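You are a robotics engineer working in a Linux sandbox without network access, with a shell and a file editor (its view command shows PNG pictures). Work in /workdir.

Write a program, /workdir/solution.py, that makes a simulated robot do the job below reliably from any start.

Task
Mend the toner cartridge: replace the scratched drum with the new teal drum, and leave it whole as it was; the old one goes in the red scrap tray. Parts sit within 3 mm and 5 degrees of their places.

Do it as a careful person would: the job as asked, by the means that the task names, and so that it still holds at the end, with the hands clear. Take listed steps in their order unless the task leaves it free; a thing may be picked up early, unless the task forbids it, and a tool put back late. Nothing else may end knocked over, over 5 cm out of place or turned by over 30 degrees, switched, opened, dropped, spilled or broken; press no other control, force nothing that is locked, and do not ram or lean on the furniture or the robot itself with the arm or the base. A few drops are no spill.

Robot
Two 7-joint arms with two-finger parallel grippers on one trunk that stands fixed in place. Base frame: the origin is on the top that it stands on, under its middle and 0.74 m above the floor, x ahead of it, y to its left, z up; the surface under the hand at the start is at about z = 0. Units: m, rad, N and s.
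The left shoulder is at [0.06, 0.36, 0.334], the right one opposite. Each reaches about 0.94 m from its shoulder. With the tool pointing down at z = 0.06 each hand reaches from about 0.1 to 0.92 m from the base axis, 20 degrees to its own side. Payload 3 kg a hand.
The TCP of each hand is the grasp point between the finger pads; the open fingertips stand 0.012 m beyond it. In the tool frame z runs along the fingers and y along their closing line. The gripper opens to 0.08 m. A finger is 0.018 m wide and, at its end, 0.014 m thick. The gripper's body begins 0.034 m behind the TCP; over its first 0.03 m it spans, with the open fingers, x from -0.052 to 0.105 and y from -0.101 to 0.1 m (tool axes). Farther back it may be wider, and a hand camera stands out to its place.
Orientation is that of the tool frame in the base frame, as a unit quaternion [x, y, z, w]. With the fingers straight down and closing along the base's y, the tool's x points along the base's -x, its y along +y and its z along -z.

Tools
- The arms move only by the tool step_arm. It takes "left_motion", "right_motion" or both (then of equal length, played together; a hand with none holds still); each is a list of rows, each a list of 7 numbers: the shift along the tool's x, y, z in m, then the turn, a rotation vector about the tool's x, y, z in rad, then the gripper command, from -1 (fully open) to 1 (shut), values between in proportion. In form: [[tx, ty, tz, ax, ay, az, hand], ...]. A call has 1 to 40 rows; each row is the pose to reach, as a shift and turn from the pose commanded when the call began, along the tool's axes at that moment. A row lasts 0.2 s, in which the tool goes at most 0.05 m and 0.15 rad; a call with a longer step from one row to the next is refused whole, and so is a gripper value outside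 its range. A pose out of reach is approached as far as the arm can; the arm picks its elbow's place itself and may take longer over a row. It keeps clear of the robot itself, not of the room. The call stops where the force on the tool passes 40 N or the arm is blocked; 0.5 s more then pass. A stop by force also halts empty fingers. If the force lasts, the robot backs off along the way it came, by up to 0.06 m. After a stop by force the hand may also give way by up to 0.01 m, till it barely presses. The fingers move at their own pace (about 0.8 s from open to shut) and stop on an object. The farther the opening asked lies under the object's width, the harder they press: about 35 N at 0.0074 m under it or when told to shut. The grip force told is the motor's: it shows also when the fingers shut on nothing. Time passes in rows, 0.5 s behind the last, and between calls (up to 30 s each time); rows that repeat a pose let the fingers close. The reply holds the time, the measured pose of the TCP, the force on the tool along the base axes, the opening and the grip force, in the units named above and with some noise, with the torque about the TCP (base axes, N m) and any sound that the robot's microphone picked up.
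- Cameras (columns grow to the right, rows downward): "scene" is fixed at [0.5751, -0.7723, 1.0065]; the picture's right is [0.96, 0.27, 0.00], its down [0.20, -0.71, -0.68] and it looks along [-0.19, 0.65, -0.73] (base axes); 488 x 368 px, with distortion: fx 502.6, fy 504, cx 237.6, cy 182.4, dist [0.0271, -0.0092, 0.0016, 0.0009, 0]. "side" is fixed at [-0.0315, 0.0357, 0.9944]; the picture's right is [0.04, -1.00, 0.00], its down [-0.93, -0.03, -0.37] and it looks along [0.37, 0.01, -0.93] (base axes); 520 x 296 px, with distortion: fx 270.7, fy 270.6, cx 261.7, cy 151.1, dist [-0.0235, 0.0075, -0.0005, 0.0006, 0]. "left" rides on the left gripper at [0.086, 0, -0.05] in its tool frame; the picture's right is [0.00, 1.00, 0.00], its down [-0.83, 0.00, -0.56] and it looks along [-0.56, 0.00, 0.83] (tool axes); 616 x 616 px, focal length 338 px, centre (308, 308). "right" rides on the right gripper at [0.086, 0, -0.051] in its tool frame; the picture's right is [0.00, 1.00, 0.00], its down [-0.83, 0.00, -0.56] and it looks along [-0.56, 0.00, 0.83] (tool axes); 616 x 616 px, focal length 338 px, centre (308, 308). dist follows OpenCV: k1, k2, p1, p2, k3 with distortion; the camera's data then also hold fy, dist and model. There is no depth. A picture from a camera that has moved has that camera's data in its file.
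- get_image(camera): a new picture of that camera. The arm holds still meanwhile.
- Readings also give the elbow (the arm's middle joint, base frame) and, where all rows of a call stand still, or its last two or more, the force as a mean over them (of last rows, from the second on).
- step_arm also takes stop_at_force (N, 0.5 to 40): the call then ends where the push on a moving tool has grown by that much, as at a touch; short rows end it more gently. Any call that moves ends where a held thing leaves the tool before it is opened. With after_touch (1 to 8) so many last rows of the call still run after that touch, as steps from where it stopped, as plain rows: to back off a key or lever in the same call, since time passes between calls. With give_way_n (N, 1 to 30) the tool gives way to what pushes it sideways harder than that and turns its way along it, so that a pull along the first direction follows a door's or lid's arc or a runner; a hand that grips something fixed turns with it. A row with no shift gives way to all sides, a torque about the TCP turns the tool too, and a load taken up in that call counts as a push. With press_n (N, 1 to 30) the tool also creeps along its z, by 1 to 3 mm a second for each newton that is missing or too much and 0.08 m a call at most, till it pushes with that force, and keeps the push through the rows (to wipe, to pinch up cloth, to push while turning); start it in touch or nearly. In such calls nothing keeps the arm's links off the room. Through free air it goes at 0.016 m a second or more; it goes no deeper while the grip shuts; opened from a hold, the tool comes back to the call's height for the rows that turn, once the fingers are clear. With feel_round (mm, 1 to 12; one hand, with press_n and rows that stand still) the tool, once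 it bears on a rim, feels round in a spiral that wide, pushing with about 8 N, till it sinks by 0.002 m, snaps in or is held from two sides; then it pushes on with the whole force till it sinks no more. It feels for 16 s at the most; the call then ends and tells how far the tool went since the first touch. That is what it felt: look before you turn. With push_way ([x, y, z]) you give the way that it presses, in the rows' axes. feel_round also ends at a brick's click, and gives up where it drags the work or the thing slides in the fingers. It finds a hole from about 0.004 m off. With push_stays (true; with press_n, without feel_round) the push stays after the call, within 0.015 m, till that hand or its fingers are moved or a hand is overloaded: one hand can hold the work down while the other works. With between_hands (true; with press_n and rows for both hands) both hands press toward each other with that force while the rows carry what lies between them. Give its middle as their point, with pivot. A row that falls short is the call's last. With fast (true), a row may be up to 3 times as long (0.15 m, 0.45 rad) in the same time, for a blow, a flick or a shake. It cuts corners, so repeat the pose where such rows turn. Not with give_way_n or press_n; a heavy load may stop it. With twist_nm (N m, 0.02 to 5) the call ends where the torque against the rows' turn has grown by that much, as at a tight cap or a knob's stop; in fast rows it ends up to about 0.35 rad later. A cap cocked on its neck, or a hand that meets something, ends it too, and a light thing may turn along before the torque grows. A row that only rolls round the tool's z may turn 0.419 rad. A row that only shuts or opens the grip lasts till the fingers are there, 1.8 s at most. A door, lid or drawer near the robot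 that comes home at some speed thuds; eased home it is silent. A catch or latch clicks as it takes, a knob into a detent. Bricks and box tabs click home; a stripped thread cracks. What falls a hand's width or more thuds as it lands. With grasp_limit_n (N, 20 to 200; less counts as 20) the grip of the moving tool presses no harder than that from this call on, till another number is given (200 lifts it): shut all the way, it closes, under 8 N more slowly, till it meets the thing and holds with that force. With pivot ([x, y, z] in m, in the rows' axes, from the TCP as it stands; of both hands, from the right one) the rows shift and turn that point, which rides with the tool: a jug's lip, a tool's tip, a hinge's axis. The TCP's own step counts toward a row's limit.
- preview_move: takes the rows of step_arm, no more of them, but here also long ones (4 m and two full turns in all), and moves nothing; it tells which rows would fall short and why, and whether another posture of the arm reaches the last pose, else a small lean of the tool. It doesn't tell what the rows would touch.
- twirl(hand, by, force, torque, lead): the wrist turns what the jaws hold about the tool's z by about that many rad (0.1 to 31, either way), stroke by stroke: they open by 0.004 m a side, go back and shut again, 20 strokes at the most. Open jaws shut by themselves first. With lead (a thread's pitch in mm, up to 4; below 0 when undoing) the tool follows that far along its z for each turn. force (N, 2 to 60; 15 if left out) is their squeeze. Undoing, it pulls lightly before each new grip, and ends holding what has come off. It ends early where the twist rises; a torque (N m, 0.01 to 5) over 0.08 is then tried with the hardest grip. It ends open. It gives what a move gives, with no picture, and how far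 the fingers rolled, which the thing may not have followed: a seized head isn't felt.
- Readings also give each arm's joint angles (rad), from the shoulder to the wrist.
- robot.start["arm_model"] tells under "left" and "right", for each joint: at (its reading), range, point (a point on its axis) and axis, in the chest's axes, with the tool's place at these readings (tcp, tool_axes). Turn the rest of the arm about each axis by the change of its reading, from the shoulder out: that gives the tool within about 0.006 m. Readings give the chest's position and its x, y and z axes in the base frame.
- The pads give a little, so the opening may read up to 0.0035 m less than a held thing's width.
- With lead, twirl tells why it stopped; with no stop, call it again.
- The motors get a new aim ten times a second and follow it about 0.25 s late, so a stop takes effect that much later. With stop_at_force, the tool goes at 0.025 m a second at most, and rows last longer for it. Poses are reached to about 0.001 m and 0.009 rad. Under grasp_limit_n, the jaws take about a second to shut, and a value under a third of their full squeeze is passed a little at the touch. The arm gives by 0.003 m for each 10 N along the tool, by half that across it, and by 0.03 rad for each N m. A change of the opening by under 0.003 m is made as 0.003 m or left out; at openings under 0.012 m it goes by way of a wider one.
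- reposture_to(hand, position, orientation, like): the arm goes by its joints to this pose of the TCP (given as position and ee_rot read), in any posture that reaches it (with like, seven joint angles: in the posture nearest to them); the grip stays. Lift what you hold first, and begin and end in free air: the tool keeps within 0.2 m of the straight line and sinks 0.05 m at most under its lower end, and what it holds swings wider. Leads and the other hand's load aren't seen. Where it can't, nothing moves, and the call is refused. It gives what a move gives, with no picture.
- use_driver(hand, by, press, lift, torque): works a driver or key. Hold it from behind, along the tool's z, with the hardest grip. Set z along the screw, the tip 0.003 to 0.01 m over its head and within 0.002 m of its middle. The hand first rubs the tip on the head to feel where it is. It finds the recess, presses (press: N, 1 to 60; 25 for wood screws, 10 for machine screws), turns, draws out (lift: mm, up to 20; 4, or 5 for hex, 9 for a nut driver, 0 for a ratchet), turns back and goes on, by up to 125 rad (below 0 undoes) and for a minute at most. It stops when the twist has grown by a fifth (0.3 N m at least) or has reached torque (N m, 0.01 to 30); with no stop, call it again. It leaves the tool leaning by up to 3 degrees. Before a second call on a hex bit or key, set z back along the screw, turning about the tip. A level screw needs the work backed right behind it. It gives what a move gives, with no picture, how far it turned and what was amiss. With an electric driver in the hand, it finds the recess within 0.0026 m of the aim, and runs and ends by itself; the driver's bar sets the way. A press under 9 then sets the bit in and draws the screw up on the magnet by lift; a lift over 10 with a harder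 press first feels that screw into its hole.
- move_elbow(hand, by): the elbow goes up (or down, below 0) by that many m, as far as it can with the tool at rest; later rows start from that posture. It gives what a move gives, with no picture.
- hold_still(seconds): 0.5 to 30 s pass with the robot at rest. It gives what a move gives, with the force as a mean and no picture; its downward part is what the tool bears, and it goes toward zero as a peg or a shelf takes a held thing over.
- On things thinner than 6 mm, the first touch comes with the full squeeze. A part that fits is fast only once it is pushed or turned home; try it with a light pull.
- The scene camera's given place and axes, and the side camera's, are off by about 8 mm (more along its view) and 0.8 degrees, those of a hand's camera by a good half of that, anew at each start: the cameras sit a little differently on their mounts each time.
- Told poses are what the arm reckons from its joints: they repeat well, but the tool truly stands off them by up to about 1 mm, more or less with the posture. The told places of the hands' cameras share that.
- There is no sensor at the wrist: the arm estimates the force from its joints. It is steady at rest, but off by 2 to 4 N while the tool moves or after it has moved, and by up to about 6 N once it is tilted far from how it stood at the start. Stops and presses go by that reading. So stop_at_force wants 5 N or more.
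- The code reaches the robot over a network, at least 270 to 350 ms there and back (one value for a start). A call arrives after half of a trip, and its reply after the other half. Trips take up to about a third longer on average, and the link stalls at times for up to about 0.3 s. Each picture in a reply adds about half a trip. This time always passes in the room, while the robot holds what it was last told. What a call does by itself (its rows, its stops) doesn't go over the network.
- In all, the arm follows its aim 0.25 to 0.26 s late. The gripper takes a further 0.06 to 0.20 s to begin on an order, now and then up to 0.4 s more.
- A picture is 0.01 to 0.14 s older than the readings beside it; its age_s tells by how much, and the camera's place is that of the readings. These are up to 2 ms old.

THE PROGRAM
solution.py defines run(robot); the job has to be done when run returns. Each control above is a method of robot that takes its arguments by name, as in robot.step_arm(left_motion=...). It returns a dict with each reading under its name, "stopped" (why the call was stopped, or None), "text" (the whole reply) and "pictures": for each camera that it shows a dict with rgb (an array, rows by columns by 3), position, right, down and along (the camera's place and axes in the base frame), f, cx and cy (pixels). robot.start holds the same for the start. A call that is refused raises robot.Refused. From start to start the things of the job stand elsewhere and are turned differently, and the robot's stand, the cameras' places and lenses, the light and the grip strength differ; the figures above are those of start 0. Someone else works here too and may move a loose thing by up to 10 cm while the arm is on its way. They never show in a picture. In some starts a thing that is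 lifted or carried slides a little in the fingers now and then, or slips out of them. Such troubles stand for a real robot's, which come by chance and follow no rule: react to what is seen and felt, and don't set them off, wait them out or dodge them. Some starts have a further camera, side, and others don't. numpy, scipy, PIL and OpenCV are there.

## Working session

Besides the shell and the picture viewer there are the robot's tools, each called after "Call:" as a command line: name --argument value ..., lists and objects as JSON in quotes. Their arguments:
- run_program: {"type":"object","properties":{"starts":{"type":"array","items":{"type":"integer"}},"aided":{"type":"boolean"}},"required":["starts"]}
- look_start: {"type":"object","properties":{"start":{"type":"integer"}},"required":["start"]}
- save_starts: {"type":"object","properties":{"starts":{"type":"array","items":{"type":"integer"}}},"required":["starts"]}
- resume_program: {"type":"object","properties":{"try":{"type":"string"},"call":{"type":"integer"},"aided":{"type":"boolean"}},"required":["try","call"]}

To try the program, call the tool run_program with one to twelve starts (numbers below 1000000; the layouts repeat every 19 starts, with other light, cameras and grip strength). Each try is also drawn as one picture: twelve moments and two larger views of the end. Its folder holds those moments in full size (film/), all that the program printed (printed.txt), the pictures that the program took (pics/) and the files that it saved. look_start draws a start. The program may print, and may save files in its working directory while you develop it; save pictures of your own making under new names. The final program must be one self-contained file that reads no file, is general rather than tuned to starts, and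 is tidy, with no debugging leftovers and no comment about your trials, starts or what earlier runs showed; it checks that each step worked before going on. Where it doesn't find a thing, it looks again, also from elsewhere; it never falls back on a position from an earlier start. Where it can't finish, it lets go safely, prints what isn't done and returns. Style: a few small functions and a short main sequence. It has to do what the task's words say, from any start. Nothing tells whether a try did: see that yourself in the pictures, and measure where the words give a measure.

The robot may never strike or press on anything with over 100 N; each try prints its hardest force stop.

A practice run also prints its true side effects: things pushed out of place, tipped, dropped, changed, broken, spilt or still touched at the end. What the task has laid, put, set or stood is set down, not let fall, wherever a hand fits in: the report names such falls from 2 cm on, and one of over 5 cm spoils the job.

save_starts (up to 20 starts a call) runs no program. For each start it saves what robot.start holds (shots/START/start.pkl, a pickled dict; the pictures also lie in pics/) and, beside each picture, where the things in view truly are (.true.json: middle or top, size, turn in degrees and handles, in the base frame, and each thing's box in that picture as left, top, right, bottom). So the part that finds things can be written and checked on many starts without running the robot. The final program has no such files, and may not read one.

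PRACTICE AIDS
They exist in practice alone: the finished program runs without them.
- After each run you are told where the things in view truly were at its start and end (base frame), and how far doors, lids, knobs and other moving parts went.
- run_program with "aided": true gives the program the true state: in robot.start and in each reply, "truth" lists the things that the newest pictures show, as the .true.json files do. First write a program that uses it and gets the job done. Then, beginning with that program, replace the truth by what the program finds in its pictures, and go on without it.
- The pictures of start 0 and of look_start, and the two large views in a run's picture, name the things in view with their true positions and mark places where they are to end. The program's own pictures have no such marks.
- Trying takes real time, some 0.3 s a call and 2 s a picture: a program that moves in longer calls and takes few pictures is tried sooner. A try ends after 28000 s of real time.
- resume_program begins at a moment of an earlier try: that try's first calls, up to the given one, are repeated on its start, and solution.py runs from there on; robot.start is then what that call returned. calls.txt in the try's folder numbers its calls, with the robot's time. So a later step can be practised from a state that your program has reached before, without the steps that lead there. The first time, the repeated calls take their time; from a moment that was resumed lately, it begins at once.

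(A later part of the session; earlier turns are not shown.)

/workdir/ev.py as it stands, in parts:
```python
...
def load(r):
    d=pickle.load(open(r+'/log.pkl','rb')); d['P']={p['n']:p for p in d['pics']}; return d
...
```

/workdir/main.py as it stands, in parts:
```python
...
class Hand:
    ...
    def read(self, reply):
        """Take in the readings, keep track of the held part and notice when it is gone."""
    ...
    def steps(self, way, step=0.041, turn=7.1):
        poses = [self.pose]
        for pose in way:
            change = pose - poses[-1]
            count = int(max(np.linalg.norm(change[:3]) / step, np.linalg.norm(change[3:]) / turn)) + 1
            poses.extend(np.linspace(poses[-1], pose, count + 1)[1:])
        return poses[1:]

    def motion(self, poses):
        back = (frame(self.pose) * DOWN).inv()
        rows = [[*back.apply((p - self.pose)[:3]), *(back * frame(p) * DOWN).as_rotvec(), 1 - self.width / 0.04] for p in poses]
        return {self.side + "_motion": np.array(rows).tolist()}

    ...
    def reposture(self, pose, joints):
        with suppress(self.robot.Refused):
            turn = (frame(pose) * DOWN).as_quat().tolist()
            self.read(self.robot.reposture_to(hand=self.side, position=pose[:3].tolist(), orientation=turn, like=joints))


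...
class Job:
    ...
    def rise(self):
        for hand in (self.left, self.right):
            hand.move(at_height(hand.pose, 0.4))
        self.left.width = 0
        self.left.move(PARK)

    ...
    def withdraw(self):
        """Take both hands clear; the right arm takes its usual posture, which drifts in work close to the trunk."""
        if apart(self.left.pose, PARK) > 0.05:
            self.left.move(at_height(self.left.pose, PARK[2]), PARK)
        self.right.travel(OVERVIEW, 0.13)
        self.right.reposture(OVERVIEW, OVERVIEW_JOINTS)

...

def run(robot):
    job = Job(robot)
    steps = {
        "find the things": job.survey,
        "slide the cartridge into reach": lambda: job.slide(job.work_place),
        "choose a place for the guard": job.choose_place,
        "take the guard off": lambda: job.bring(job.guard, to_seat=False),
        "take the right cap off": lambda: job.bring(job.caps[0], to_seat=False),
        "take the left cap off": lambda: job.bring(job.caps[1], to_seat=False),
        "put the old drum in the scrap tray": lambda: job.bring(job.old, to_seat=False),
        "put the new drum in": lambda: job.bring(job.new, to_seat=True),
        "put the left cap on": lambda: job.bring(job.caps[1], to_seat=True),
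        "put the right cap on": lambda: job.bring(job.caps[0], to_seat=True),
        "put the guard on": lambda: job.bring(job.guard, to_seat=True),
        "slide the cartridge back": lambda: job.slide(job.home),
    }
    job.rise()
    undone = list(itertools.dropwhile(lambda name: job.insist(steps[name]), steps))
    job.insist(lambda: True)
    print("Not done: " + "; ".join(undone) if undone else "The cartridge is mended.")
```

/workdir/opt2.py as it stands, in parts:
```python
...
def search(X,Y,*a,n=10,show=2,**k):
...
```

Call:
run_program --starts '[210,215,229,234,248,253,214,219]' --aided true

```text
start 210: the program ran to its end; ended at 624 s after 413 calls; force stops 0; side effects: none; picture: runs/044_start210/film.png
truly, at the start (base frame, m): new teal drum middle [0.242, 0.133, 0.026], turned -96.0 degrees; bearing cap middle [0.098, 0.223, 0.046], turned -90.0 degrees; bearing cap middle [0.098, -0.043, 0.046], turned -90.0 degrees; drum guard middle [0.107, 0.09, 0.057], turned -90.0 degrees; scratched drum middle [0.098, 0.09, 0.034], turned -90.0 degrees; tray top [0.338, 0.09, 0.004], turned -90.0 degrees; cartridge leaflet middle [0.511, 0.127, 0.133], turned -87.0 degrees; red scrap tray middle [0.338, 0.09, 0.015], turned -90.0 degrees
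truly, at the end (base frame, m): new teal drum middle [0.098, 0.089, 0.034], turned -90.0 degrees; bearing cap middle [0.099, 0.222, 0.046], turned -90.0 degrees; bearing cap middle [0.098, -0.044, 0.046], turned -90.0 degrees; drum guard middle [0.108, 0.089, 0.057], turned -90.0 degrees; scratched drum middle [0.316, 0.09, 0.017], turned -91.0 degrees; tray top [0.338, 0.09, 0.004], turned -90.0 degrees; refilled toner cartridge middle [0.127, 0.089, 0.025], turned -90.0 degrees; drum cradle middle [0.243, 0.133, 0.012], turned -96.0 degrees; red scrap tray middle [0.338, 0.09, 0.015], turned -90.0 degrees; back key cap middle [0.15, -0.158, 0.014], turned -90.0 degrees; zero key cap middle [0.192, -0.15, 0.014], turned -90.0 degrees; six key cap middle [0.234, -0.158, 0.014], turned -90.0 degrees; eight key cap middle [0.15, -0.2, 0.014], turned -90.0 degrees; minus key cap middle [0.192, -0.2, 0.014], turned -90.0 degrees; key drying rack middle [0.196, -0.2, 0.007], turned -90.0 degrees; lock key cap middle [0.234, -0.2, 0.014], turned -90.0 degrees
Trying again: the right hand cannot reach its place
vision 410 cartridge [ 2.  -2.2 -0.1 -0.5]
The cartridge is mended.

start 215: the program ran to its end; ended at 783 s after 566 calls; force stops 3, the hardest at 43 N; side effects: none; picture: runs/044_start215/film.png
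truly, at the start (base frame, m): new teal drum middle [0.23, 0.029, 0.026], turned -93.0 degrees; bearing cap middle [0.098, 0.223, 0.046], turned -90.0 degrees; bearing cap middle [0.098, -0.043, 0.046], turned -90.0 degrees; drum guard middle [0.107, 0.09, 0.057], turned -90.0 degrees; scratched drum middle [0.098, 0.09, 0.034], turned -90.0 degrees; tray top [0.338, 0.09, 0.004], turned -90.0 degrees; cartridge leaflet middle [0.521, 0.088, 0.133], turned -88.0 degrees; red scrap tray middle [0.338, 0.09, 0.015], turned -90.0 degrees
truly, at the end (base frame, m): new teal drum middle [0.095, 0.09, 0.034], turned -90.0 degrees; bearing cap middle [0.096, 0.223, 0.046], turned -90.0 degrees; bearing cap middle [0.096, -0.043, 0.046], turned -90.0 degrees; drum guard middle [0.105, 0.09, 0.057], turned -90.0 degrees; scratched drum middle [0.333, 0.089, 0.017], turned -90.0 degrees; tray top [0.338, 0.09, 0.004], turned -90.0 degrees; red scrap tray middle [0.338, 0.09, 0.015], turned -90.0 degrees; drum cradle middle [0.23, 0.029, 0.012], turned -93.0 degrees; refilled toner cartridge middle [0.124, 0.09, 0.025], turned -90.0 degrees; cartridge leaflet middle [0.521, 0.088, 0.133], turned -88.0 degrees; six key cap middle [0.234, -0.158, 0.014], turned -90.0 degrees; zero key cap middle [0.192, -0.15, 0.014], turned -90.0 degrees; back key cap middle [0.15, -0.158, 0.014], turned -90.0 degrees; lock key cap middle [0.234, -0.2, 0.014], turned -90.0 degrees; minus key cap middle [0.192, -0.2, 0.014], turned -90.0 degrees; key drying rack middle [0.196, -0.2, 0.007], turned -90.0 degrees
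Trying again: the left hand stopped in row 18 (left hand): the force on the tool passed its limit at 40 N (the readings are from after the stop) (hand on the other arm); the commanded pose is now the measured one
Trying again: the left hand stopped in row 18 (left hand): the force on the tool passed its limit at 43 N (the readings are from after the stop) (hand on the other arm); the commanded pose is now the measured one
Trying again: the fingers missed the guard
Trying again: the fingers missed the guard
Trying again: the fingers missed the guard
The cartridge is mended.

start 229: the program ran to its end; ended at 563 s after 347 calls; force stops 0; side effects: none; picture: runs/044_start229/film.png
truly, at the start (base frame, m): new teal drum middle [0.242, 0.133, 0.026], turned -96.0 degrees; bearing cap middle [0.098, 0.223, 0.046], turned -90.0 degrees; bearing cap middle [0.098, -0.043, 0.046], turned -90.0 degrees; drum guard middle [0.107, 0.09, 0.057], turned -90.0 degrees; scratched drum middle [0.098, 0.09, 0.034], turned -90.0 degrees; tray top [0.338, 0.09, 0.004], turned -90.0 degrees; cartridge leaflet middle [0.511, 0.127, 0.133], turned -87.0 degrees; red scrap tray middle [0.338, 0.09, 0.015], turned -90.0 degrees; drum cradle middle [0.242, 0.133, 0.012], turned -96.0 degrees; key chart middle [0.429, -0.36, 0.133], turned -90.0 degrees; six key cap middle [0.234, -0.158, 0.014], turned -90.0 degrees
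truly, at the end (base frame, m): new teal drum middle [0.096, 0.089, 0.034], turned -90.0 degrees; bearing cap middle [0.097, 0.222, 0.046], turned -90.0 degrees; bearing cap middle [0.096, -0.044, 0.046], turned -90.0 degrees; drum guard middle [0.106, 0.089, 0.057], turned -90.0 degrees; scratched drum middle [0.331, 0.089, 0.017], turned -90.0 degrees; tray top [0.338, 0.09, 0.004], turned -90.0 degrees; red scrap tray middle [0.338, 0.09, 0.015], turned -90.0 degrees; drum cradle middle [0.242, 0.133, 0.012], turned -96.0 degrees; refilled toner cartridge middle [0.125, 0.089, 0.025], turned -90.0 degrees; cartridge leaflet middle [0.511, 0.127, 0.133], turned -87.0 degrees; six key cap middle [0.234, -0.158, 0.014], turned -90.0 degrees; zero key cap middle [0.192, -0.15, 0.014], turned -90.0 degrees; back key cap middle [0.15, -0.158, 0.014], turned -90.0 degrees; lock key cap middle [0.234, -0.2, 0.014], turned -90.0 degrees; minus key cap middle [0.192, -0.2, 0.014], turned -90.0 degrees; key drying rack middle [0.196, -0.2, 0.007], turned -90.0 degrees
The cartridge is mended.

start 234: the program ran to its end; ended at 582 s after 340 calls; force stops 0; side effects: none; picture: runs/044_start234/film.png
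truly, at the start (base frame, m): new teal drum middle [0.23, 0.029, 0.026], turned -93.0 degrees; bearing cap middle [0.098, 0.223, 0.046], turned -90.0 degrees; bearing cap middle [0.098, -0.043, 0.046], turned -90.0 degrees; drum guard middle [0.107, 0.09, 0.057], turned -90.0 degrees; scratched drum middle [0.098, 0.09, 0.034], turned -90.0 degrees; tray top [0.338, 0.09, 0.004], turned -90.0 degrees; cartridge leaflet middle [0.521, 0.089, 0.133], turned -88.0 degrees; red scrap tray middle [0.338, 0.09, 0.015], turned -90.0 degrees
truly, at the end (base frame, m): new teal drum middle [0.097, 0.089, 0.034], turned -90.0 degrees; bearing cap middle [0.098, 0.223, 0.046], turned -90.0 degrees; bearing cap middle [0.097, -0.043, 0.046], turned -91.0 degrees; drum guard middle [0.107, 0.09, 0.057], turned -90.0 degrees; scratched drum middle [0.334, 0.09, 0.017], turned -89.0 degrees; tray top [0.338, 0.09, 0.004], turned -90.0 degrees; red scrap tray middle [0.338, 0.09, 0.015], turned -90.0 degrees; drum cradle middle [0.231, 0.029, 0.012], turned -93.0 degrees; refilled toner cartridge middle [0.126, 0.089, 0.025], turned -90.0 degrees; cartridge leaflet middle [0.521, 0.089, 0.133], turned -88.0 degrees; six key cap middle [0.234, -0.158, 0.014], turned -90.0 degrees; zero key cap middle [0.192, -0.15, 0.014], turned -90.0 degrees; back key cap middle [0.15, -0.158, 0.014], turned -90.0 degrees; lock key cap middle [0.234, -0.2, 0.014], turned -90.0 degrees; minus key cap middle [0.192, -0.2, 0.014], turned -90.0 degrees; key drying rack middle [0.196, -0.2, 0.007], turned -90.0 degrees
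The cartridge is mended.

start 248: the program ran to its end; ended at 675 s after 439 calls; force stops 0; side effects: none; picture: runs/044_start248/film.png
truly, at the start (base frame, m): new teal drum middle [0.242, 0.133, 0.026], turned -96.0 degrees; bearing cap middle [0.098, 0.223, 0.046], turned -90.0 degrees; bearing cap middle [0.098, -0.043, 0.046], turned -90.0 degrees; drum guard middle [0.107, 0.09, 0.057], turned -90.0 degrees; scratched drum middle [0.098, 0.09, 0.034], turned -90.0 degrees; tray top [0.338, 0.09, 0.004], turned -90.0 degrees; cartridge leaflet middle [0.511, 0.127, 0.133], turned -87.0 degrees; red scrap tray middle [0.338, 0.09, 0.015], turned -90.0 degrees; drum cradle middle [0.242, 0.133, 0.012], turned -96.0 degrees
truly, at the end (base frame, m): new teal drum middle [0.096, 0.09, 0.034], turned -90.0 degrees; bearing cap middle [0.098, 0.222, 0.046], turned -91.0 degrees; bearing cap middle [0.096, -0.044, 0.046], turned -91.0 degrees; drum guard middle [0.106, 0.089, 0.057], turned -90.0 degrees; scratched drum middle [0.333, 0.09, 0.017], turned -90.0 degrees; tray top [0.338, 0.09, 0.004], turned -90.0 degrees; red scrap tray middle [0.338, 0.09, 0.015], turned -90.0 degrees; drum cradle middle [0.242, 0.133, 0.012], turned -96.0 degrees; refilled toner cartridge middle [0.125, 0.089, 0.025], turned -90.0 degrees; cartridge leaflet middle [0.511, 0.127, 0.133], turned -87.0 degrees; six key cap middle [0.234, -0.158, 0.014], turned -90.0 degrees; zero key cap middle [0.192, -0.15, 0.014], turned -90.0 degrees; back key cap middle [0.15, -0.158, 0.014], turned -90.0 degrees; lock key cap middle [0.234, -0.2, 0.014], turned -90.0 degrees; minus key cap middle [0.192, -0.2, 0.014], turned -90.0 degrees; key drying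 rack middle [0.196, -0.2, 0.007], turned -90.0 degrees
Trying again: the guard slipped out of the fingers
The cartridge is mended.

start 253: the program ran to its end; ended at 580 s after 336 calls; force stops 0; side effects: none; picture: runs/044_start253/film.png
truly, at the start (base frame, m): new teal drum middle [0.23, 0.029, 0.026], turned -93.0 degrees; bearing cap middle [0.098, 0.223, 0.046], turned -90.0 degrees; bearing cap middle [0.098, -0.043, 0.046], turned -90.0 degrees; drum guard middle [0.107, 0.09, 0.057], turned -90.0 degrees; scratched drum middle [0.098, 0.09, 0.034], turned -90.0 degrees; tray top [0.338, 0.09, 0.004], turned -90.0 degrees; cartridge leaflet middle [0.521, 0.088, 0.133], turned -88.0 degrees; red scrap tray middle [0.338, 0.09, 0.015], turned -90.0 degrees; drum cradle middle [0.23, 0.029, 0.012], turned -93.0 degrees; six key cap middle [0.234, -0.158, 0.014], turned -90.0 degrees
truly, at the end (base frame, m): new teal drum middle [0.096, 0.09, 0.034], turned -90.0 degrees; bearing cap middle [0.097, 0.223, 0.046], turned -90.0 degrees; bearing cap middle [0.096, -0.043, 0.046], turned -90.0 degrees; drum guard middle [0.105, 0.09, 0.057], turned -90.0 degrees; scratched drum middle [0.332, 0.09, 0.017], turned -90.0 degrees; tray top [0.338, 0.09, 0.004], turned -90.0 degrees; red scrap tray middle [0.338, 0.09, 0.015], turned -90.0 degrees; drum cradle middle [0.229, 0.029, 0.012], turned -93.0 degrees; refilled toner cartridge middle [0.125, 0.09, 0.025], turned -90.0 degrees; cartridge leaflet middle [0.521, 0.088, 0.133], turned -88.0 degrees; six key cap middle [0.234, -0.158, 0.014], turned -90.0 degrees; zero key cap middle [0.192, -0.15, 0.014], turned -90.0 degrees; back key cap middle [0.15, -0.158,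 0.014], turned -90.0 degrees; lock key cap middle [0.234, -0.2, 0.014], turned -90.0 degrees; minus key cap middle [0.192, -0.2, 0.014], turned -90.0 degrees; key drying rack middle [0.196, -0.2, 0.007], turned -90.0 degrees
The cartridge is mended.

start 214: the program ran to its end; ended at 522 s after 299 calls; force stops 0; side effects: none; picture: runs/044_start214/film.png
truly, at the start (base frame, m): new teal drum middle [0.277, 0.048, 0.026], turned -90.0 degrees; bearing cap middle [0.148, 0.223, 0.046], turned -90.0 degrees; bearing cap middle [0.148, -0.043, 0.046], turned -90.0 degrees; drum guard middle [0.157, 0.09, 0.057], turned -90.0 degrees; scratched drum middle [0.148, 0.09, 0.034], turned -90.0 degrees; tray top [0.388, 0.09, 0.004], turned -90.0 degrees; cartridge leaflet middle [0.555, 0.131, 0.133], turned -87.0 degrees; red scrap tray middle [0.388, 0.09, 0.015], turned -90.0 degrees; drum cradle middle [0.277, 0.048, 0.012], turned -90.0 degrees; six key cap middle [0.284, -0.158, 0.014], turned -90.0 degrees; lock key cap middle [0.284, -0.2, 0.014], turned -90.0 degrees; zero key cap middle [0.242, -0.15, 0.014], turned -90.0 degrees; refilled toner cartridge middle [0.177, 0.09, 0.025], turned -90.0 degrees; key chart middle [0.479, -0.36, 0.133], turned -90.0 degrees; point key cap middle [0.284, -0.242, 0.014], turned -90.0 degrees; minus key cap middle [0.242, -0.2, 0.014], turned -90.0 degrees
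truly, at the end (base frame, m): new teal drum middle [0.147, 0.089, 0.034], turned -90.0 degrees; bearing cap middle [0.147, 0.222, 0.046], turned -90.0 degrees; bearing cap middle [0.146, -0.044, 0.046], turned -90.0 degrees; drum guard middle [0.156, 0.089, 0.057], turned -90.0 degrees; scratched drum middle [0.382, 0.09, 0.017], turned -90.0 degrees; tray top [0.388, 0.09, 0.004], turned -90.0 degrees; refilled toner cartridge middle [0.175, 0.089, 0.025], turned -90.0 degrees; drum cradle middle [0.277, 0.048, 0.012], turned -90.0 degrees; red scrap tray middle [0.388, 0.09, 0.015], turned -90.0 degrees; cartridge leaflet middle [0.555, 0.131, 0.133], turned -87.0 degrees; zero key cap middle [0.242, -0.15, 0.014], turned -90.0 degrees; six key cap middle [0.284, -0.158, 0.014], turned -90.0 degrees; back key cap middle [0.2, -0.158, 0.014], turned -90.0 degrees; lock key cap middle [0.284, -0.2, 0.014], turned -90.0 degrees; minus key cap middle [0.242, -0.2, 0.014], turned -90.0 degrees; eight key cap middle [0.2, -0.2, 0.014], turned -90.0 degrees
The cartridge is mended.

start 219: the program ran to its end; ended at 524 s after 299 calls; force stops 0; side effects: none; picture: runs/044_start219/film.png
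truly, at the start (base frame, m): new teal drum middle [0.335, 0.1, 0.026], turned -96.0 degrees; bearing cap middle [0.198, 0.273, 0.046], turned -90.0 degrees; bearing cap middle [0.198, 0.007, 0.046], turned -90.0 degrees; drum guard middle [0.207, 0.14, 0.057], turned -90.0 degrees; scratched drum middle [0.198, 0.14, 0.034], turned -90.0 degrees; tray top [0.438, 0.14, 0.004], turned -90.0 degrees; cartridge leaflet middle [0.624, 0.143, 0.133], turned -89.0 degrees; red scrap tray middle [0.438, 0.14, 0.015], turned -90.0 degrees; drum cradle middle [0.335, 0.1, 0.012], turned -96.0 degrees; six key cap middle [0.334, -0.108, 0.014], turned -90.0 degrees
truly, at the end (base frame, m): new teal drum middle [0.197, 0.14, 0.034], turned -90.0 degrees; bearing cap middle [0.197, 0.273, 0.046], turned -90.0 degrees; bearing cap middle [0.197, 0.007, 0.046], turned -90.0 degrees; drum guard middle [0.206, 0.14, 0.057], turned -90.0 degrees; scratched drum middle [0.433, 0.14, 0.017], turned -90.0 degrees; tray top [0.438, 0.14, 0.004], turned -90.0 degrees; refilled toner cartridge middle [0.225, 0.14, 0.025], turned -90.0 degrees; drum cradle middle [0.335, 0.1, 0.012], turned -96.0 degrees; zero key cap middle [0.292, -0.1, 0.014], turned -90.0 degrees; red scrap tray middle [0.438, 0.14, 0.015], turned -90.0 degrees; back key cap middle [0.25, -0.108, 0.014], turned -90.0 degrees; six key cap middle [0.334, -0.108, 0.014], turned -90.0 degrees; minus key cap middle [0.292, -0.15, 0.014], turned -90.0 degrees; eight key cap middle [0.25, -0.15, 0.014], turned -90.0 degrees; lock key cap middle [0.334, -0.15, 0.014], turned -90.0 degrees; key drying rack middle [0.296, -0.15, 0.007], turned -90.0 degrees
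The cartridge is mended.
```

```bash
cd /workdir; python3 lg.py runs/044_start215 40 330 | grep -v "reaches" | grep -v withdra | cut -c1-200 | head -70
```

```text
51 76s slide>grasp>hover>travel>move R [106.1  90.2 100.7] e[-0.5  0.3  0.7] o60.0 F[ 2 -1  1] 
52 77s slide>grasp>hover>move R [107.6  89.7  89.2] e[ 1.  -0.2 -0.8] o60.0 F[ 1 -1  2] 
53 80s slide>grasp>feel R [105.8  90.   68.4] e[-0.8  0.1  0.4] o60.0 F[ 1 -1  2] 
54 82s slide>grasp>jaws R [105.9  90.   68.5] e[0.1 0.  0.1] o47.5 F[ 1 -1  2]  B[126.  90.  25.] -90/0
55 86s slide>move R [105.8  30.5  68.4] e[-0.2  0.7 -0.1] o47.5 F[0 1 1]  C[ 99. 163.  46.] -90/0 C[  97. -103.   46.] -90/0 G[107.  30.  57.] -90/0 O[98. 30. 34.] -90/15 B[126.  30.  25.] -90/0
56 88s slide>release>jaws R [106.2  30.   68.1] e[ 0.4 -0.5 -0.3] o59.5 F[ 0 -1  0] 
57 89s slide>release>move R [106.5  29.6 108.1] e[ 0.3 -0.5  0. ] o59.5 F[ 1 -1 -2] 
102 135s bring>grasp>hover>travel>move R [111.4  29.   99.2] e[-0.7 -0.9 -0.1] o59.5 F[ 2 -3  1] 
103 136s bring>grasp>hover>move R [112.5  30.1  89.3] e[0.4 0.2 0. ] o59.5 F[ 0 -2  2] 
104 139s bring>grasp>feel R [106.5  29.4  68.8] e[ 0.1 -0.5  0.8] o59.7 F[ 1 -2  5] 
105 141s bring>grasp>jaws R [106.9  29.7  68.9] e[0.4 0.3 0.1] o47.5 F[ 1 -3  6]  B[127.  29.  25.] -90/0
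107 146s bring>pull_of>move L [173.3 145.2  94.5] e[10.4  3.9 12.7] o0.0 F[0 3 0] STOP in row 18  C[ 98. 162.  46.] -90/0 C[  97. -104.   46.] -90/0 G[107.  29.  57.] -90/0 O[98. 29. 34.] -90/15 B[126
108 151s bring>pull_of>move L [500.9 394.9 451.6] e[ 0.9 -5.1  1.6] o0.0 F[-2  0 -2]  G[106.  29.  57.] -90/0 O[98. 30. 34.] -90/15
109 153s free_ha>release>jaws R [106.4  29.3  68.9] e[0.1 0.2 0.2] o55.5 F[2 0 1]  C[ 98. 166.  46.] -90/0 C[  96. -100.   46.] -90/0 G[106.  33.  57.] -90/0 O[98. 33. 34.] -90/15 B[126.  33.  25.] -9
110 155s free_ha>release>move R [116.4  29.4 107.3] e[-0.5  0.1 -0.2] o55.5 F[ 1 -1  0]  C[ 98. 165.  46.] -90/0 C[  97. -101.   46.] -90/0 G[106.  32.  57.] -90/0 O[98. 32. 34.] -90/15 B[126.  32.  2
130 180s bring>grasp>hover>travel>move R [110.2  31.6  99.9] e[-1.5  0.1  0.6] o59.5 F[ 2 -1  2] 
131 182s bring>grasp>hover>move R [111.8  32.3  89. ] e[ 0.1  0.8 -0.3] o59.5 F[ 1 -2  1] 
132 184s bring>grasp>feel R [106.7  31.5  68.8] e[ 0.7 -0.1  0.8] o59.2 F[ 2 -3  5] 
133 186s bring>grasp>jaws R [106.6  31.7  68.8] e[-0.1  0.2  0. ] o47.5 F[1 1 4]  C[ 98. 164.  46.] -90/0 C[  96. -102.   46.] -90/0 G[106.  31.  57.] -90/0 O[97. 31. 34.] -90/15 B[126.  31.  25.] -90
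135 192s bring>pull_of>move L [172.8 143.8  90.5] e[10.3  0.3  8.3] o0.0 F[ 1  3 -1] STOP in row 18  C[ 95. 162.  46.] -90/0 C[  94. -104.   46.] -90/0 G[104.  29.  57.] -90/0 O[95. 29. 34.] -90/15 B[
136 196s bring>pull_of>move L [497.1 397.  455. ] e[-2.9 -3.   5. ] o0.0 F[ 0  0 -1] 
137 198s free_ha>release>jaws R [104.3  29.8  68.9] e[0.  0.2 0. ] o55.7 F[1 0 1]  C[ 95. 166.  46.] -90/0 C[  94. -100.   46.] -90/0 G[104.  33.  57.] -90/0 O[95. 33. 34.] -90/15 B[123.  33.  25.] -9
138 200s free_ha>release>move R [114.9  30.2 107.4] e[ 0.4  0.1 -0.2] o55.5 F[ 1 -1 -1]  O[95. 32. 34.] -90/15
169 226s bring>grasp>hover>travel>move R [103.9 -58.1  89. ] e[ 0.9 -0.5 -0. ] o67.5 F[ 1 -3  1] 
170 228s bring>grasp>hover>move R [102.5 -57.7  79.5] e[-0.5 -0.1  0.5] o67.5 F[ 0 -2  2] 
171 230s bring>grasp>feel R [103.8 -57.3  62.2] e[0.8 0.3 5.2] o67.5 F[ 0 -4  8] STOP in row 8 (
172 232s bring>grasp>release>jaws R [102.6 -57.   62.3] e[-1.2  0.3  0.1] o67.5 F[ 1 -2  0] 
173 233s bring>grasp>release>move R [103.1 -57.6 101.9] e[ 0.6 -0.4 -0.4] o67.5 F[ 1 -1 -1] 
218 259s bring>grasp>hover>travel>move R [103.5 -53.2  87.6] e[ 0.7  0.6 -1.1] o67.5 F[ 1 -1  2] 
219 261s bring>grasp>hover>move R [101.5 -53.9  79.1] e[-1.3 -0.1  0.4] o67.5 F[ 1 -1  1] 
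220 263s bring>grasp>feel R [103.9 -55.6  63.9] e[1.1 2.  6.9] o67.5 F[ 2 -1  1] STOP in row 8 (
221 265s bring>grasp>release>jaws R [103.7 -56.   63.9] e[-0.2 -0.4  0. ] o67.5 F[3 0 0] 
222 266s bring>grasp>release>move R [103.6 -49.  103.3] e[-0.3 -0.   0. ] o67.5 F[ 1 -1 -1] 
269 293s bring>grasp>hover>travel>move R [102.4 -72.8  88.7] e[-0.5  0.9  0. ] o67.5 F[ 1 -3  1] 
270 294s bring>grasp>hover>move R [102.  -74.   78.8] e[-0.9 -0.3  0.1] o67.5 F[ 1 -2  2] 
271 297s bring>grasp>feel R [103.6 -76.1  63.6] e[0.8 1.4 6.6] o67.5 F[ 2 -2  1] STOP in row 8 (
272 299s bring>grasp>release>jaws R [103.6 -76.1  63.5] e[ 0.   0.  -0.1] o67.5 F[ 2 -2  1] 
273 300s bring>grasp>release>move R [102.8 -69.8 102.6] e[-0.8 -0.7 -0.3] o67.5 F[ 2 -1 -1] 
325 332s bring>grasp>hover>travel>move R [103.1  33.  100.4] e[-0.3  0.6  0.4] o59.5 F[ 1 -1  1] 
326 333s bring>grasp>hover>move R [103.   32.1  89.7] e[-0.4 -0.3 -0.3] o59.5 F[ 1 -1  2] 
327 336s bring>grasp>feel R [103.3  32.8  67.5] e[-0.1  0.4 -0.5] o59.5 F[ 2 -2  2] 
328 338s bring>grasp>jaws R [103.5  32.8  67.6] e[0.2 0.  0.1] o47.5 F[ 1 -1  2]  B[123.  32.  25.] -90/0
330 343s bring>pull_of>move L [160.9 147.4  79.6] e[-0.4  0.2  0.4] o0.0 F[ 0  2 -1] 
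```

```bash
cd /workdir; python3 lg.py runs/044_start210 | grep -v "reaches" | grep -v withdra | awk '$1>215 && $1<275' | cut -c1-200; for s in 210 215 229 234 248 253 214; do echo $s; python3 lg.py runs/044_start$s | grep "grasp>jaws" | awk '{for(i=1;i<=NF;i++) if($i ~ /^o[0-9]/) printf "%s:%s ",$1,$i} END{print ""}'; done
```

```text
236 349s bring>grasp>hover>travel>move R [88.5 74.1 69.2] e[-0.1  0.1 -0.6] o31.3 F[-1  3  0] 
237 350s bring>grasp>hover>move R [89.1 73.4 60. ] e[ 0.5 -0.6  0.2] o31.3 F[ 0  2 -1] 
238 353s bring>grasp>feel R [95.9 74.3 39.8] e[-0.2  0.2  0.6] o31.3 F[0 2 2]  C[160. 126.  59.] -90/0
239 354s bring>grasp>jaws R [95.8 74.3 39.8] e[-0.1  0.   0. ] o22.7 F[-1  3 -1]  C[159. 126.  59.] -89/0
240 356s bring>lift>move R [96.6 74.4 64.3] e[ 0.8  0.1 -0.5] o22.7 F[ 0  2 -2]  C[161. -74.  59.] -90/0 O[99. 26. 58.] -89/14
241 360s bring>set_dow>hover>travel>move R [333.9 138.   51.3] e[ 0.4 -0.5  0.7] o22.7 F[-1  2 -2]  O[334.  90.  45.] -90/5
242 361s bring>set_dow>hover>move R [332.6 138.7  40.5] e[-0.9  0.2 -0.1] o22.7 F[-2  0 -2]  O[333.  91.  35.] -91/6
243 365s bring>set_dow>feel R [333.8 138.3  22.3] e[ 0.3 -0.2  6.1] o22.7 F[ 0  0 -1] STOP in row 15  O[334.  91.  17.] -90/6
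244 367s bring>release>jaws R [333.7 138.3  22.3] e[-0.1  0.   0. ] o30.5 F[-1  1 -2]  O[330.  90.  17.] -90/8
245 368s bring>release>move R [333.3 138.1  62.2] e[-0.3 -0.1 -0.1] o30.5 F[-1  2 -2]  O[316.  90.  17.] -91/68
210
72:o47.5 132:o47.5 162:o25.1 191:o25.1 239:o22.7 285:o22.7 317:o25.1 339:o25.1 380:o47.3 402:o13.2 
215
54:o47.5 105:o47.5 133:o47.5 328:o47.5 357:o25.2 386:o25.2 420:o22.6 454:o22.8 486:o25.2 508:o25.2 535:o47.5 555:o13.5 
229
44:o13.6 108:o13.6 137:o25.2 166:o25.2 200:o22.4 232:o22.8 264:o25.2 286:o25.2 318:o47.6 336:o13.6 
234
54:o47.5 102:o47.5 131:o25.1 160:o25.1 194:o22.4 228:o22.8 260:o25.1 282:o25.4 309:o47.5 329:o13.5 
248
53:o13.4 165:o47.5 194:o25.2 223:o25.2 257:o22.5 289:o22.7 321:o25.2 343:o25.2 373:o47.5 408:o47.5 428:o13.4 
253
54:o47.3 98:o47.3 127:o25.0 156:o25.0 190:o22.3 224:o22.7 256:o25.0 278:o25.0 305:o47.5 325:o13.2 
214
44:o13.3 71:o13.3 100:o25.1 129:o25.1 162:o22.3 194:o22.6 226:o25.1 248:o25.1 270:o13.3 288:o13.3 
```

```bash
cd /workdir; python3 - <<'E'
import pickle,re
d=pickle.load(open('runs/044_start210/log.pkl','rb'))
for e in d['log']:
    if e['call']=='step_arm' and 'short by' in e['text']:
        print(e['n'],e['stack'],e['right_position'],re.search(r'out of reach[^\n]*',e['text'])[0][:200])
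E
python3 lg.py runs/044_start210 55 110 | cut -c1-170 | grep -v withdra
```

```text
50 slide>grasp>hover>travel>move [0.1289, 0.1036, 0.1227] out of reach, approached as far as the arm can: row 5 (row 5: the arm would meet the other arm; short by 0.027 m and 0.035 rad)
149 bring>is_there>locate>look>picture>travel>move [0.325, 0.4088, 0.1743] out of reach, approached as far as the arm can: row 2 (row 2: the arm is stretched; short by 0.01 m and 0.0 rad)
205 bring>is_there>locate>look>picture>travel>move [0.1727, 0.1844, 0.1884] out of reach, approached as far as the arm can: row 7 (row 7: the arm would meet the other arm; short by 0.022 m and 0.035 rad)
304 bring>is_there>locate>look>picture>travel>move [0.1719, 0.1828, 0.1878] out of reach, approached as far as the arm can: row 7 (row 7: the arm would meet the other arm; short by 0.022 m and 0.035 rad)
359 bring>is_there>locate>look>picture>travel>move [0.3273, 0.4112, 0.175] out of reach, approached as far as the arm can: row 2 (row 2: the arm is stretched; short by 0.009 m and 0.0 rad)
405 slide>release>move [0.1076, 0.0934, 0.0821] out of reach, approached as far as the arm can: row 2 (row 2: the arm would meet the other arm; short by 0.01 m and 0.0 rad)
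406 withdraw>travel>move [0.1076, 0.0934, 0.082] out of reach, approached as far as the arm can: row 1 (row 1: the arm would meet the other arm; short by 0.024 m and 0.0 rad)
407 slide>find_cartridge>locate>look>picture>travel>move [0.1076, 0.0934, 0.082] out of reach, approached as far as the arm can: row 1 (row 1: the arm would meet the other arm; short by 0.024 m and 0.0 rad)
409 slide>find_cartridge>locate>look>picture>travel>move [0.1076, 0.0934, 0.082] out of reach, approached as far as the arm can: row 1 (row 1: the arm would meet the other arm; short by 0.024 m and 0.0 rad)
411 withdraw>travel>move [0.1076, 0.0934, 0.082] out of reach, approached as far as the arm can: row 1 (row 1: the arm would meet the other arm; short by 0.024 m and 0.0 rad)
57 slide>grasp>holds>reaches OK
58 slide>grasp>holds>reaches ow 7, 8 (row 7: the arm would meet the robot's body; short by 0.019 m and 0.0 rad; no clear posture reaches the last pos
59 slide>grasp>holds>reaches OK
60 slide>grasp>holds>reaches ow 6, 7, 8 (row 6: the arm would meet the robot's body; short by 0.011 m and 0.0 rad; no clear posture reaches the last 
61 slide>grasp>holds>reaches OK
62 slide>grasp>holds>reaches ow 8 (row 8: the arm would meet the robot's body; short by 0.01 m and 0.0 rad; no clear posture reaches the last pose fr
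63 slide>grasp>holds>reaches OK
64 slide>grasp>holds>reaches ow 6, 7, 8 (row 6: the arm would meet the robot's body; short by 0.026 m and 0.0 rad; no clear posture reaches the last 
65 slide>grasp>holds>reaches OK
66 slide>grasp>holds>reaches OK
67 slide>grasp>holds>reaches OK
68 slide>grasp>holds>reaches OK
69 86s slide>grasp>hover>travel>move R [106.   88.8 101. ] e[-0.9  0.6  1. ] o59.9 F[0 0 0] 
70 87s slide>grasp>hover>move R [107.2  88.   89.8] e[ 0.3 -0.2 -0.2] o59.9 F[0 1 0] 
71 90s slide>grasp>feel R [107.1  88.2  68.2] e[0.2 0.  0.2] o59.9 F[0 1 0] 
72 91s slide>grasp>jaws R [107.1  88.3  68.3] e[0.  0.1 0.1] o47.5 F[0 0 3]  C[ 98. 221.  46.] -90/0 C[ 98. -45.  46.] -90/0 G[107.  88.  57.] -90/0 O[98. 88. 34.] -90/15
73 95s slide>move R [106.9  28.7  68.7] e[-0.2  0.4  0.4] o47.5 F[-1  4  2]  C[ 98. 161.  46.] -90/0 C[  98. -105.   46.] -90/0 G[107.  28.  57.] -90/0 O[97. 28. 34.] -90
74 97s slide>release>jaws R [106.9  28.6  68.6] e[ 0.  -0.1 -0.1] o60.5 F[ 0  2 -1] 
75 99s slide>release>move R [107.2  27.7 107.1] e[ 0.1 -0.9 -1.5] o60.5 F[ 0  0 -2] 
84 choose_>holds>reaches ow 10, 11, 12, 13, 14 (row 10: the arm is stretched; short by 0.013 m and 0.052 rad; no clear posture reaches the last p
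85 choose_>holds>reaches ow 10, 11, 12, 13, 14 (row 10: the arm is stretched; short by 0.022 m and 0.087 rad; no clear posture reaches the last p
86 choose_>holds>reaches ow 8, 9, 10, 11, 12, 13, 14 (row 8: the arm would meet the other arm; short by 0.039 m and 0.175 rad; no clear posture r
87 choose_>holds>reaches ow 10, 11, 12, 13, 14 (row 10: the arm is stretched; short by 0.03 m and 0.14 rad; no clear posture reaches the last pos
88 choose_>holds>reaches ow 6, 7, 8, 9, 10, 11, 12, 13, 14 (row 6: the arm would meet the other arm; short by 0.01 m and 0.035 rad; no clear post
89 choose_>holds>reaches ow 13, 14, 15, 16, 17 (row 13: the arm is stretched; short by 0.011 m and 0.087 rad; no clear posture reaches the last p
90 choose_>holds>reaches ow 10, 11, 12, 13, 14 (row 10: the arm is stretched; short by 0.017 m and 0.017 rad; no clear posture reaches the last p
91 choose_>holds>reaches ow 12, 13, 14, 15, 16, 17 (row 12: the arm is stretched; short by 0.025 m and 0.192 rad; no clear posture reaches the la
92 choose_>holds>reaches OK
93 choose_>holds>reaches ow 7, 8, 9, 10 (row 7: the arm would meet the robot's body; short by 0.021 m and 0.14 rad; no clear posture reaches the 
94 choose_>holds>reaches OK
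95 choose_>holds>reaches OK
96 choose_>holds>reaches ow 11, 12, 13, 14, 15 (row 11: the arm is stretched; short by 0.033 m and 0.122 rad; no clear posture reaches the last p
97 choose_>holds>reaches ow 10, 11, 12, 13, 14, 15 (row 10: the arm is stretched; short by 0.004 m and 0.017 rad; no clear posture reaches the la
98 choose_>holds>reaches ow 9, 10, 11, 12, 13, 14, 15 (row 9: the arm would meet the other arm; short by 0.021 m and 0.087 rad; no clear posture 
99 choose_>holds>reaches ow 10, 11, 12, 13, 14, 15 (row 10: the arm is stretched; short by 0.01 m and 0.035 rad; no clear posture reaches the las
100 choose_>holds>reaches ow 7, 8, 9, 10, 11, 12, 13, 14, 15 (row 7: the arm would meet the other arm; short by 0.024 m and 0.087 rad; no clear po
101 choose_>holds>reaches ow 13, 14, 15, 16, 17 (row 13: the arm is stretched; short by 0.028 m and 0.209 rad; no clear posture reaches the last p
102 choose_>holds>reaches ow 10, 11, 12, 13, 14, 15 (row 10: the arm is stretched; short by 0.009 m and 0.017 rad; no clear posture reaches the la
103 choose_>holds>reaches ow 11, 12, 13, 14, 15, 16, 17 (row 11: the arm is stretched; short by 0.008 m and 0.052 rad; no clear posture reaches th
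104 choose_>holds>reaches OK
105 choose_>holds>reaches ow 7, 8, 9, 10 (row 7: the arm would meet the robot's body; short by 0.021 m and 0.14 rad; no clear posture reaches the 
106 choose_>holds>reaches OK
107 choose_>holds>reaches OK
```

```bash
cd /workdir; python3 - <<'E'
s=open('main.py').read()
s+='''

def run(robot):
    j = Job(robot); j.rise(); j.withdraw(); h, l = j.right, j.left
    def probe():
        print('left', l.reply["left_joint angles"], l.reply["left_elbow"])
        for x in (0.1, 0.15, 0.2):
            out = []
            for z in (0.06, 0.11, 0.15):
                ps = [np.array([x, y, z, 90, 0, 0]) for y in np.arange(0.06, 0.33, 0.01)]
                way = h.steps([ps[0]], 0.045, 15); n = len(way)
                t = robot.preview_move(**h.motion(way + ps[1:]))["text"]
                m = re.search(r"row (\\d+): the arm ([^;]*)", t); out.append((z, m and (round(0.06 + (int(m[1]) - n) * .01, 2), m[2][-9:])))
            print(x, out)
    probe()
    for q1 in (-1.5, -0.8, 0.8, 1.5):
        l.reposture(np.array([0.56, 0.4, 0.45, 0, 0, 0]), [q1, 0, -q1, 1.9, 0, 1.3, 0]); probe()
'''
open('solution.py','w').write(s)
E
```

```text
(no output)
```

Call:
run_program --starts '[210]' --aided true

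```text
start 210: the program ran to its end; ended at 36 s after 54 calls; force stops 0; side effects: none; picture: runs/045_start210/film.png
truly, at the start (base frame, m): new teal drum middle [0.242, 0.133, 0.026], turned -96.0 degrees; bearing cap middle [0.098, 0.223, 0.046], turned -90.0 degrees; bearing cap middle [0.098, -0.043, 0.046], turned -90.0 degrees; drum guard middle [0.107, 0.09, 0.057], turned -90.0 degrees; scratched drum middle [0.098, 0.09, 0.034], turned -90.0 degrees; tray top [0.338, 0.09, 0.004], turned -90.0 degrees; cartridge leaflet middle [0.511, 0.127, 0.133], turned -87.0 degrees; red scrap tray middle [0.338, 0.09, 0.015], turned -90.0 degrees
truly, at the end (base frame, m): new teal drum middle [0.242, 0.133, 0.026], turned -96.0 degrees; bearing cap middle [0.098, 0.223, 0.046], turned -90.0 degrees; bearing cap middle [0.098, -0.043, 0.046], turned -90.0 degrees; drum guard middle [0.107, 0.09, 0.057], turned -90.0 degrees; scratched drum middle [0.098, 0.09, 0.034], turned -90.0 degrees; tray top [0.338, 0.09, 0.004], turned -90.0 degrees; red scrap tray middle [0.338, 0.09, 0.015], turned -90.0 degrees; drum cradle middle [0.242, 0.133, 0.012], turned -96.0 degrees; refilled toner cartridge middle [0.126, 0.09, 0.025], turned -90.0 degrees; cartridge leaflet middle [0.511, 0.127, 0.133], turned -87.0 degrees; six key cap middle [0.234, -0.158, 0.014], turned -90.0 degrees; zero key cap middle [0.192, -0.15, 0.014], turned -90.0 degrees; back key cap middle [0.15, -0.158, 0.014], turned -90.0 degrees; lock key cap middle [0.234, -0.2, 0.014], turned -90.0 degrees; minus key cap middle [0.192, -0.2, 0.014], turned -90.0 degrees; key drying rack middle [0.196, -0.2, 0.007], turned -90.0 degrees
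left [-0.365, -0.379, 0.234, 2.154, 0.084, 1.361, -0.164] [0.0269, 0.3271, 0.657]
0.1 [(0.06, (0.19, 'other arm')), (0.11, (0.18, 'other arm')), (0.15, (0.18, 'other arm'))]
0.15 [(0.06, (0.21, 'other arm')), (0.11, (0.2, 'other arm')), (0.15, (0.2, 'other arm'))]
0.2 [(0.06, (0.25, "ot's body")), (0.11, (0.26, 'other arm')), (0.15, (0.27, 'other arm'))]
left [-1.145, -0.344, 0.923, 1.972, 0.274, 1.389, -0.3] [0.0951, 0.278, 0.6481]
0.1 [(0.06, (0.21, "ot's body")), (0.11, (0.22, 'other arm')), (0.15, (0.21, 'other arm'))]
0.15 [(0.06, (0.23, 'other arm')), (0.11, (0.22, 'other arm')), (0.15, (0.22, 'other arm'))]
0.2 [(0.06, (0.25, 'other arm')), (0.11, (0.24, 'other arm')), (0.15, (0.24, 'other arm'))]
left [-0.684, -0.23, 0.543, 1.984, 0.124, 1.353, -0.18] [0.0839, 0.3251, 0.658]
0.1 [(0.06, (0.2, 'other arm')), (0.11, (0.19, 'other arm')), (0.15, (0.19, 'other arm'))]
0.15 [(0.06, (0.21, 'other arm')), (0.11, (0.2, 'other arm')), (0.15, (0.2, 'other arm'))]
0.2 [(0.06, (0.25, 'other arm')), (0.11, (0.24, 'other arm')), (0.15, (0.23, 'other arm'))]
left [0.607, -0.241, -0.618, 1.979, -0.14, 1.36, 0.035] [0.0791, 0.4052, 0.657]
0.1 [(0.06, (0.21, "ot's body")), (0.11, (0.23, 'other arm')), (0.15, (0.23, 'other arm'))]
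0.15 [(0.06, (0.24, "ot's body")), (0.11, (0.25, "ot's body")), (0.15, (0.26, "ot's body"))]
0.2 [(0.06, (0.25, "ot's body")), (0.11, (0.26, "ot's body")), (0.15, (0.3, 'other arm'))]
left [0.99, -0.449, -0.866, 1.96, -0.37, 1.45, 0.216] [0.064, 0.469, 0.642]
0.1 [(0.06, (0.21, "ot's body")), (0.11, (0.25, 'other arm')), (0.15, (0.25, 'other arm'))]
0.15 [(0.06, (0.24, "ot's body")), (0.11, (0.25, "ot's body")), (0.15, (0.26, "ot's body"))]
0.2 [(0.06, (0.25, "ot's body")), (0.11, (0.26, "ot's body")), (0.15, (0.3, 'other arm'))]
```

```bash
cd /workdir; python3 - <<'E'
import pickle,re,numpy as np
d=pickle.load(open('runs/044_start210/log.pkl','rb'))
for e in d['log']:
    if e['call'] in('step_arm','reposture_to') and (28<e['n']<56 or 380<e['n']):
        print(e['n'],e['stack'][-34:],e['right_position'],np.round(e['right_ee_rot'],2),e['right_joint angles'],e['right_elbow'],'SHORT' if 'short by' in e['text'] else '')
E
```

```text
34 withdraw>travel>move [0.2793, 0.0806, 0.3005] [-0.69  0.69 -0.15 -0.15] [0.742, 0.12, 0.449, 1.972, -0.204, 1.475, -0.305] [0.118, -0.258, 0.6391] 
35 withdraw>reposture [0.2796, 0.0794, 0.3004] [-0.69  0.69 -0.15 -0.15] [0.742, 0.119, 0.447, 1.974, -0.206, 1.475, -0.307] [0.1179, -0.259, 0.6392] 
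36 ge>locate>look>picture>travel>move [0.1601, 0.1334, 0.1748] [ 0.7  -0.7   0.06  0.06] [0.848, 0.215, 0.538, 2.239, -0.176, 0.904, -0.068] [0.1191, -0.23, 0.628] 
38 ge>locate>look>picture>travel>move [0.2205, 0.1341, 0.1748] [ 0.71 -0.7   0.06  0.06] [0.845, 0.243, 0.433, 2.189, -0.195, 0.909, -0.164] [0.1329, -0.226, 0.6231] 
50 slide>grasp>hover>travel>move [0.1289, 0.1036, 0.1227] [-0.7   0.7  -0.11 -0.11] [0.951, 0.3, 0.482, 2.272, -0.227, 0.923, 0.035] [0.1239, -0.2049, 0.6139] SHORT
51 withdraw>travel>move [0.2792, 0.0807, 0.3001] [ 0.69 -0.69  0.15  0.15] [0.782, 0.115, 0.408, 1.977, -0.202, 1.47, -0.312] [0.116, -0.258, 0.639] 
52 withdraw>reposture [0.28, 0.0803, 0.3003] [ 0.69 -0.69  0.15  0.15] [0.78, 0.115, 0.407, 1.976, -0.204, 1.47, -0.312] [0.116, -0.258, 0.639] 
53 ge>locate>look>picture>travel>move [0.1592, 0.133, 0.1746] [-0.7   0.7  -0.06 -0.06] [0.888, 0.209, 0.499, 2.241, -0.173, 0.902, -0.061] [0.1148, -0.229, 0.6281] 
55 ge>locate>look>picture>travel>move [0.2213, 0.1339, 0.1741] [-0.7   0.7  -0.06 -0.06] [0.822, 0.246, 0.452, 2.189, -0.194, 0.909, -0.166] [0.1351, -0.226, 0.622] 
381 bring>lift>move [0.3174, 0.4206, 0.0518] [ 0.71  0.7   0.09 -0.09] [0.862, 1.307, 0.7, 0.974, -0.757, 0.822, -3.204] [0.2291, -0.0812, 0.3551] 
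382 sh_home>set_down>hover>travel>move [0.1066, 0.0225, 0.0948] [ 0.99  0.    0.13 -0.  ] [0.791, 0.101, 0.639, 2.717, -0.853, 0.435, -0.929] [0.0939, -0.256, 0.642] 
383 ring>push_home>set_down>hover>move [0.1066, 0.024, 0.0872] [0.99 0.   0.14 0.  ] [0.801, 0.141, 0.623, 2.698, -0.906, 0.45, -0.876] [0.1019, -0.247, 0.6381] 
384 bring>push_home>set_down>feel [0.1065, 0.0245, 0.0701] [ 0.99  0.    0.13 -0.  ] [0.826, 0.215, 0.578, 2.67, -1.04, 0.443, -0.77] [0.1181, -0.2309, 0.6279] 
385 bring>release>jaws [0.1065, 0.0245, 0.0701] [0.99 0.   0.13 0.  ] [0.819, 0.215, 0.581, 2.67, -1.025, 0.44, -0.787] [0.119, -0.2309, 0.6281] 
386 bring>release>move [0.0963, 0.0242, 0.1087] [0.99 0.   0.13 0.  ] [0.785, 0.04, 0.695, 2.733, -0.698, 0.45, -1.019] [0.0771, -0.2691, 0.6469] 
387 withdraw>travel>move [0.2795, 0.079, 0.3005] [ 0.69 -0.69  0.15  0.15] [0.716, 0.11, 0.473, 1.984, -0.208, 1.464, -0.311] [0.1171, -0.2612, 0.6399] 
388 withdraw>reposture [0.2801, 0.0803, 0.3004] [ 0.69 -0.69  0.15  0.15] [0.717, 0.115, 0.473, 1.979, -0.209, 1.466, -0.311] [0.118, -0.2601, 0.639] 
389 ge>locate>look>picture>travel>move [0.1593, 0.068, 0.1752] [ 0.7  -0.7   0.06  0.07] [0.787, 0.028, 0.564, 2.461, -0.063, 0.84, -0.173] [0.0841, -0.2731, 0.6481] 
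391 ge>locate>look>picture>travel>move [0.2202, 0.0702, 0.1754] [ 0.7  -0.7   0.06  0.06] [0.726, 0.075, 0.504, 2.405, -0.134, 0.84, -0.243] [0.1048, -0.267, 0.6441] 
399 slide>grasp>hover>travel>move [0.1051, 0.0293, 0.0975] [ 0.7  -0.7   0.12  0.12] [0.942, 0.204, 0.504, 2.506, -0.188, 0.813, 0.035] [0.1071, -0.2272, 0.6289] 
400 slide>grasp>hover>move [0.1069, 0.0309, 0.0877] [ 0.7  -0.69  0.12  0.12] [0.946, 0.236, 0.494, 2.499, -0.215, 0.792, 0.051] [0.113, -0.22, 0.6241] 
401 slide>grasp>feel [0.106, 0.0229, 0.0687] [ 0.7  -0.69  0.12  0.12] [0.955, 0.278, 0.475, 2.52, -0.258, 0.737, 0.082] [0.1198, -0.21, 0.618] 
402 slide>grasp>jaws [0.1062, 0.0229, 0.0688] [ 0.7  -0.69  0.12  0.12] [0.956, 0.278, 0.473, 2.519, -0.262, 0.74, 0.086] [0.1198, -0.21, 0.618] 
403 slide>move [0.1077, 0.0875, 0.0688] [-0.7   0.7  -0.12 -0.12] [1.002, 0.414, 0.454, 2.295, -0.295, 0.846, 0.126] [0.1352, -0.1758, 0.5927] 
404 slide>release>jaws [0.1077, 0.0876, 0.0688] [-0.7   0.7  -0.12 -0.12] [1.002, 0.414, 0.454, 2.295, -0.295, 0.846, 0.126] [0.1352, -0.1758, 0.5927] 
405 slide>release>move [0.1076, 0.0934, 0.0821] [-0.7   0.7  -0.12 -0.12] [0.997, 0.393, 0.466, 2.279, -0.276, 0.88, 0.113] [0.131, -0.181, 0.5979] SHORT
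406 withdraw>travel>move [0.1076, 0.0934, 0.082] [-0.7   0.7  -0.12 -0.12] [0.997, 0.393, 0.466, 2.279, -0.276, 0.881, 0.113] [0.131, -0.181, 0.5979] SHORT
407 ge>locate>look>picture>travel>move [0.1076, 0.0934, 0.082] [-0.7   0.7  -0.12 -0.12] [0.997, 0.393, 0.466, 2.279, -0.276, 0.881, 0.113] [0.131, -0.181, 0.5979] SHORT
409 ge>locate>look>picture>travel>move [0.1076, 0.0934, 0.082] [-0.7   0.7  -0.12 -0.12] [0.997, 0.393, 0.466, 2.279, -0.276, 0.881, 0.113] [0.131, -0.181, 0.5979] SHORT
411 withdraw>travel>move [0.1076, 0.0934, 0.082] [-0.7   0.7  -0.12 -0.12] [0.997, 0.393, 0.466, 2.279, -0.276, 0.881, 0.113] [0.131, -0.181, 0.5979] SHORT
```

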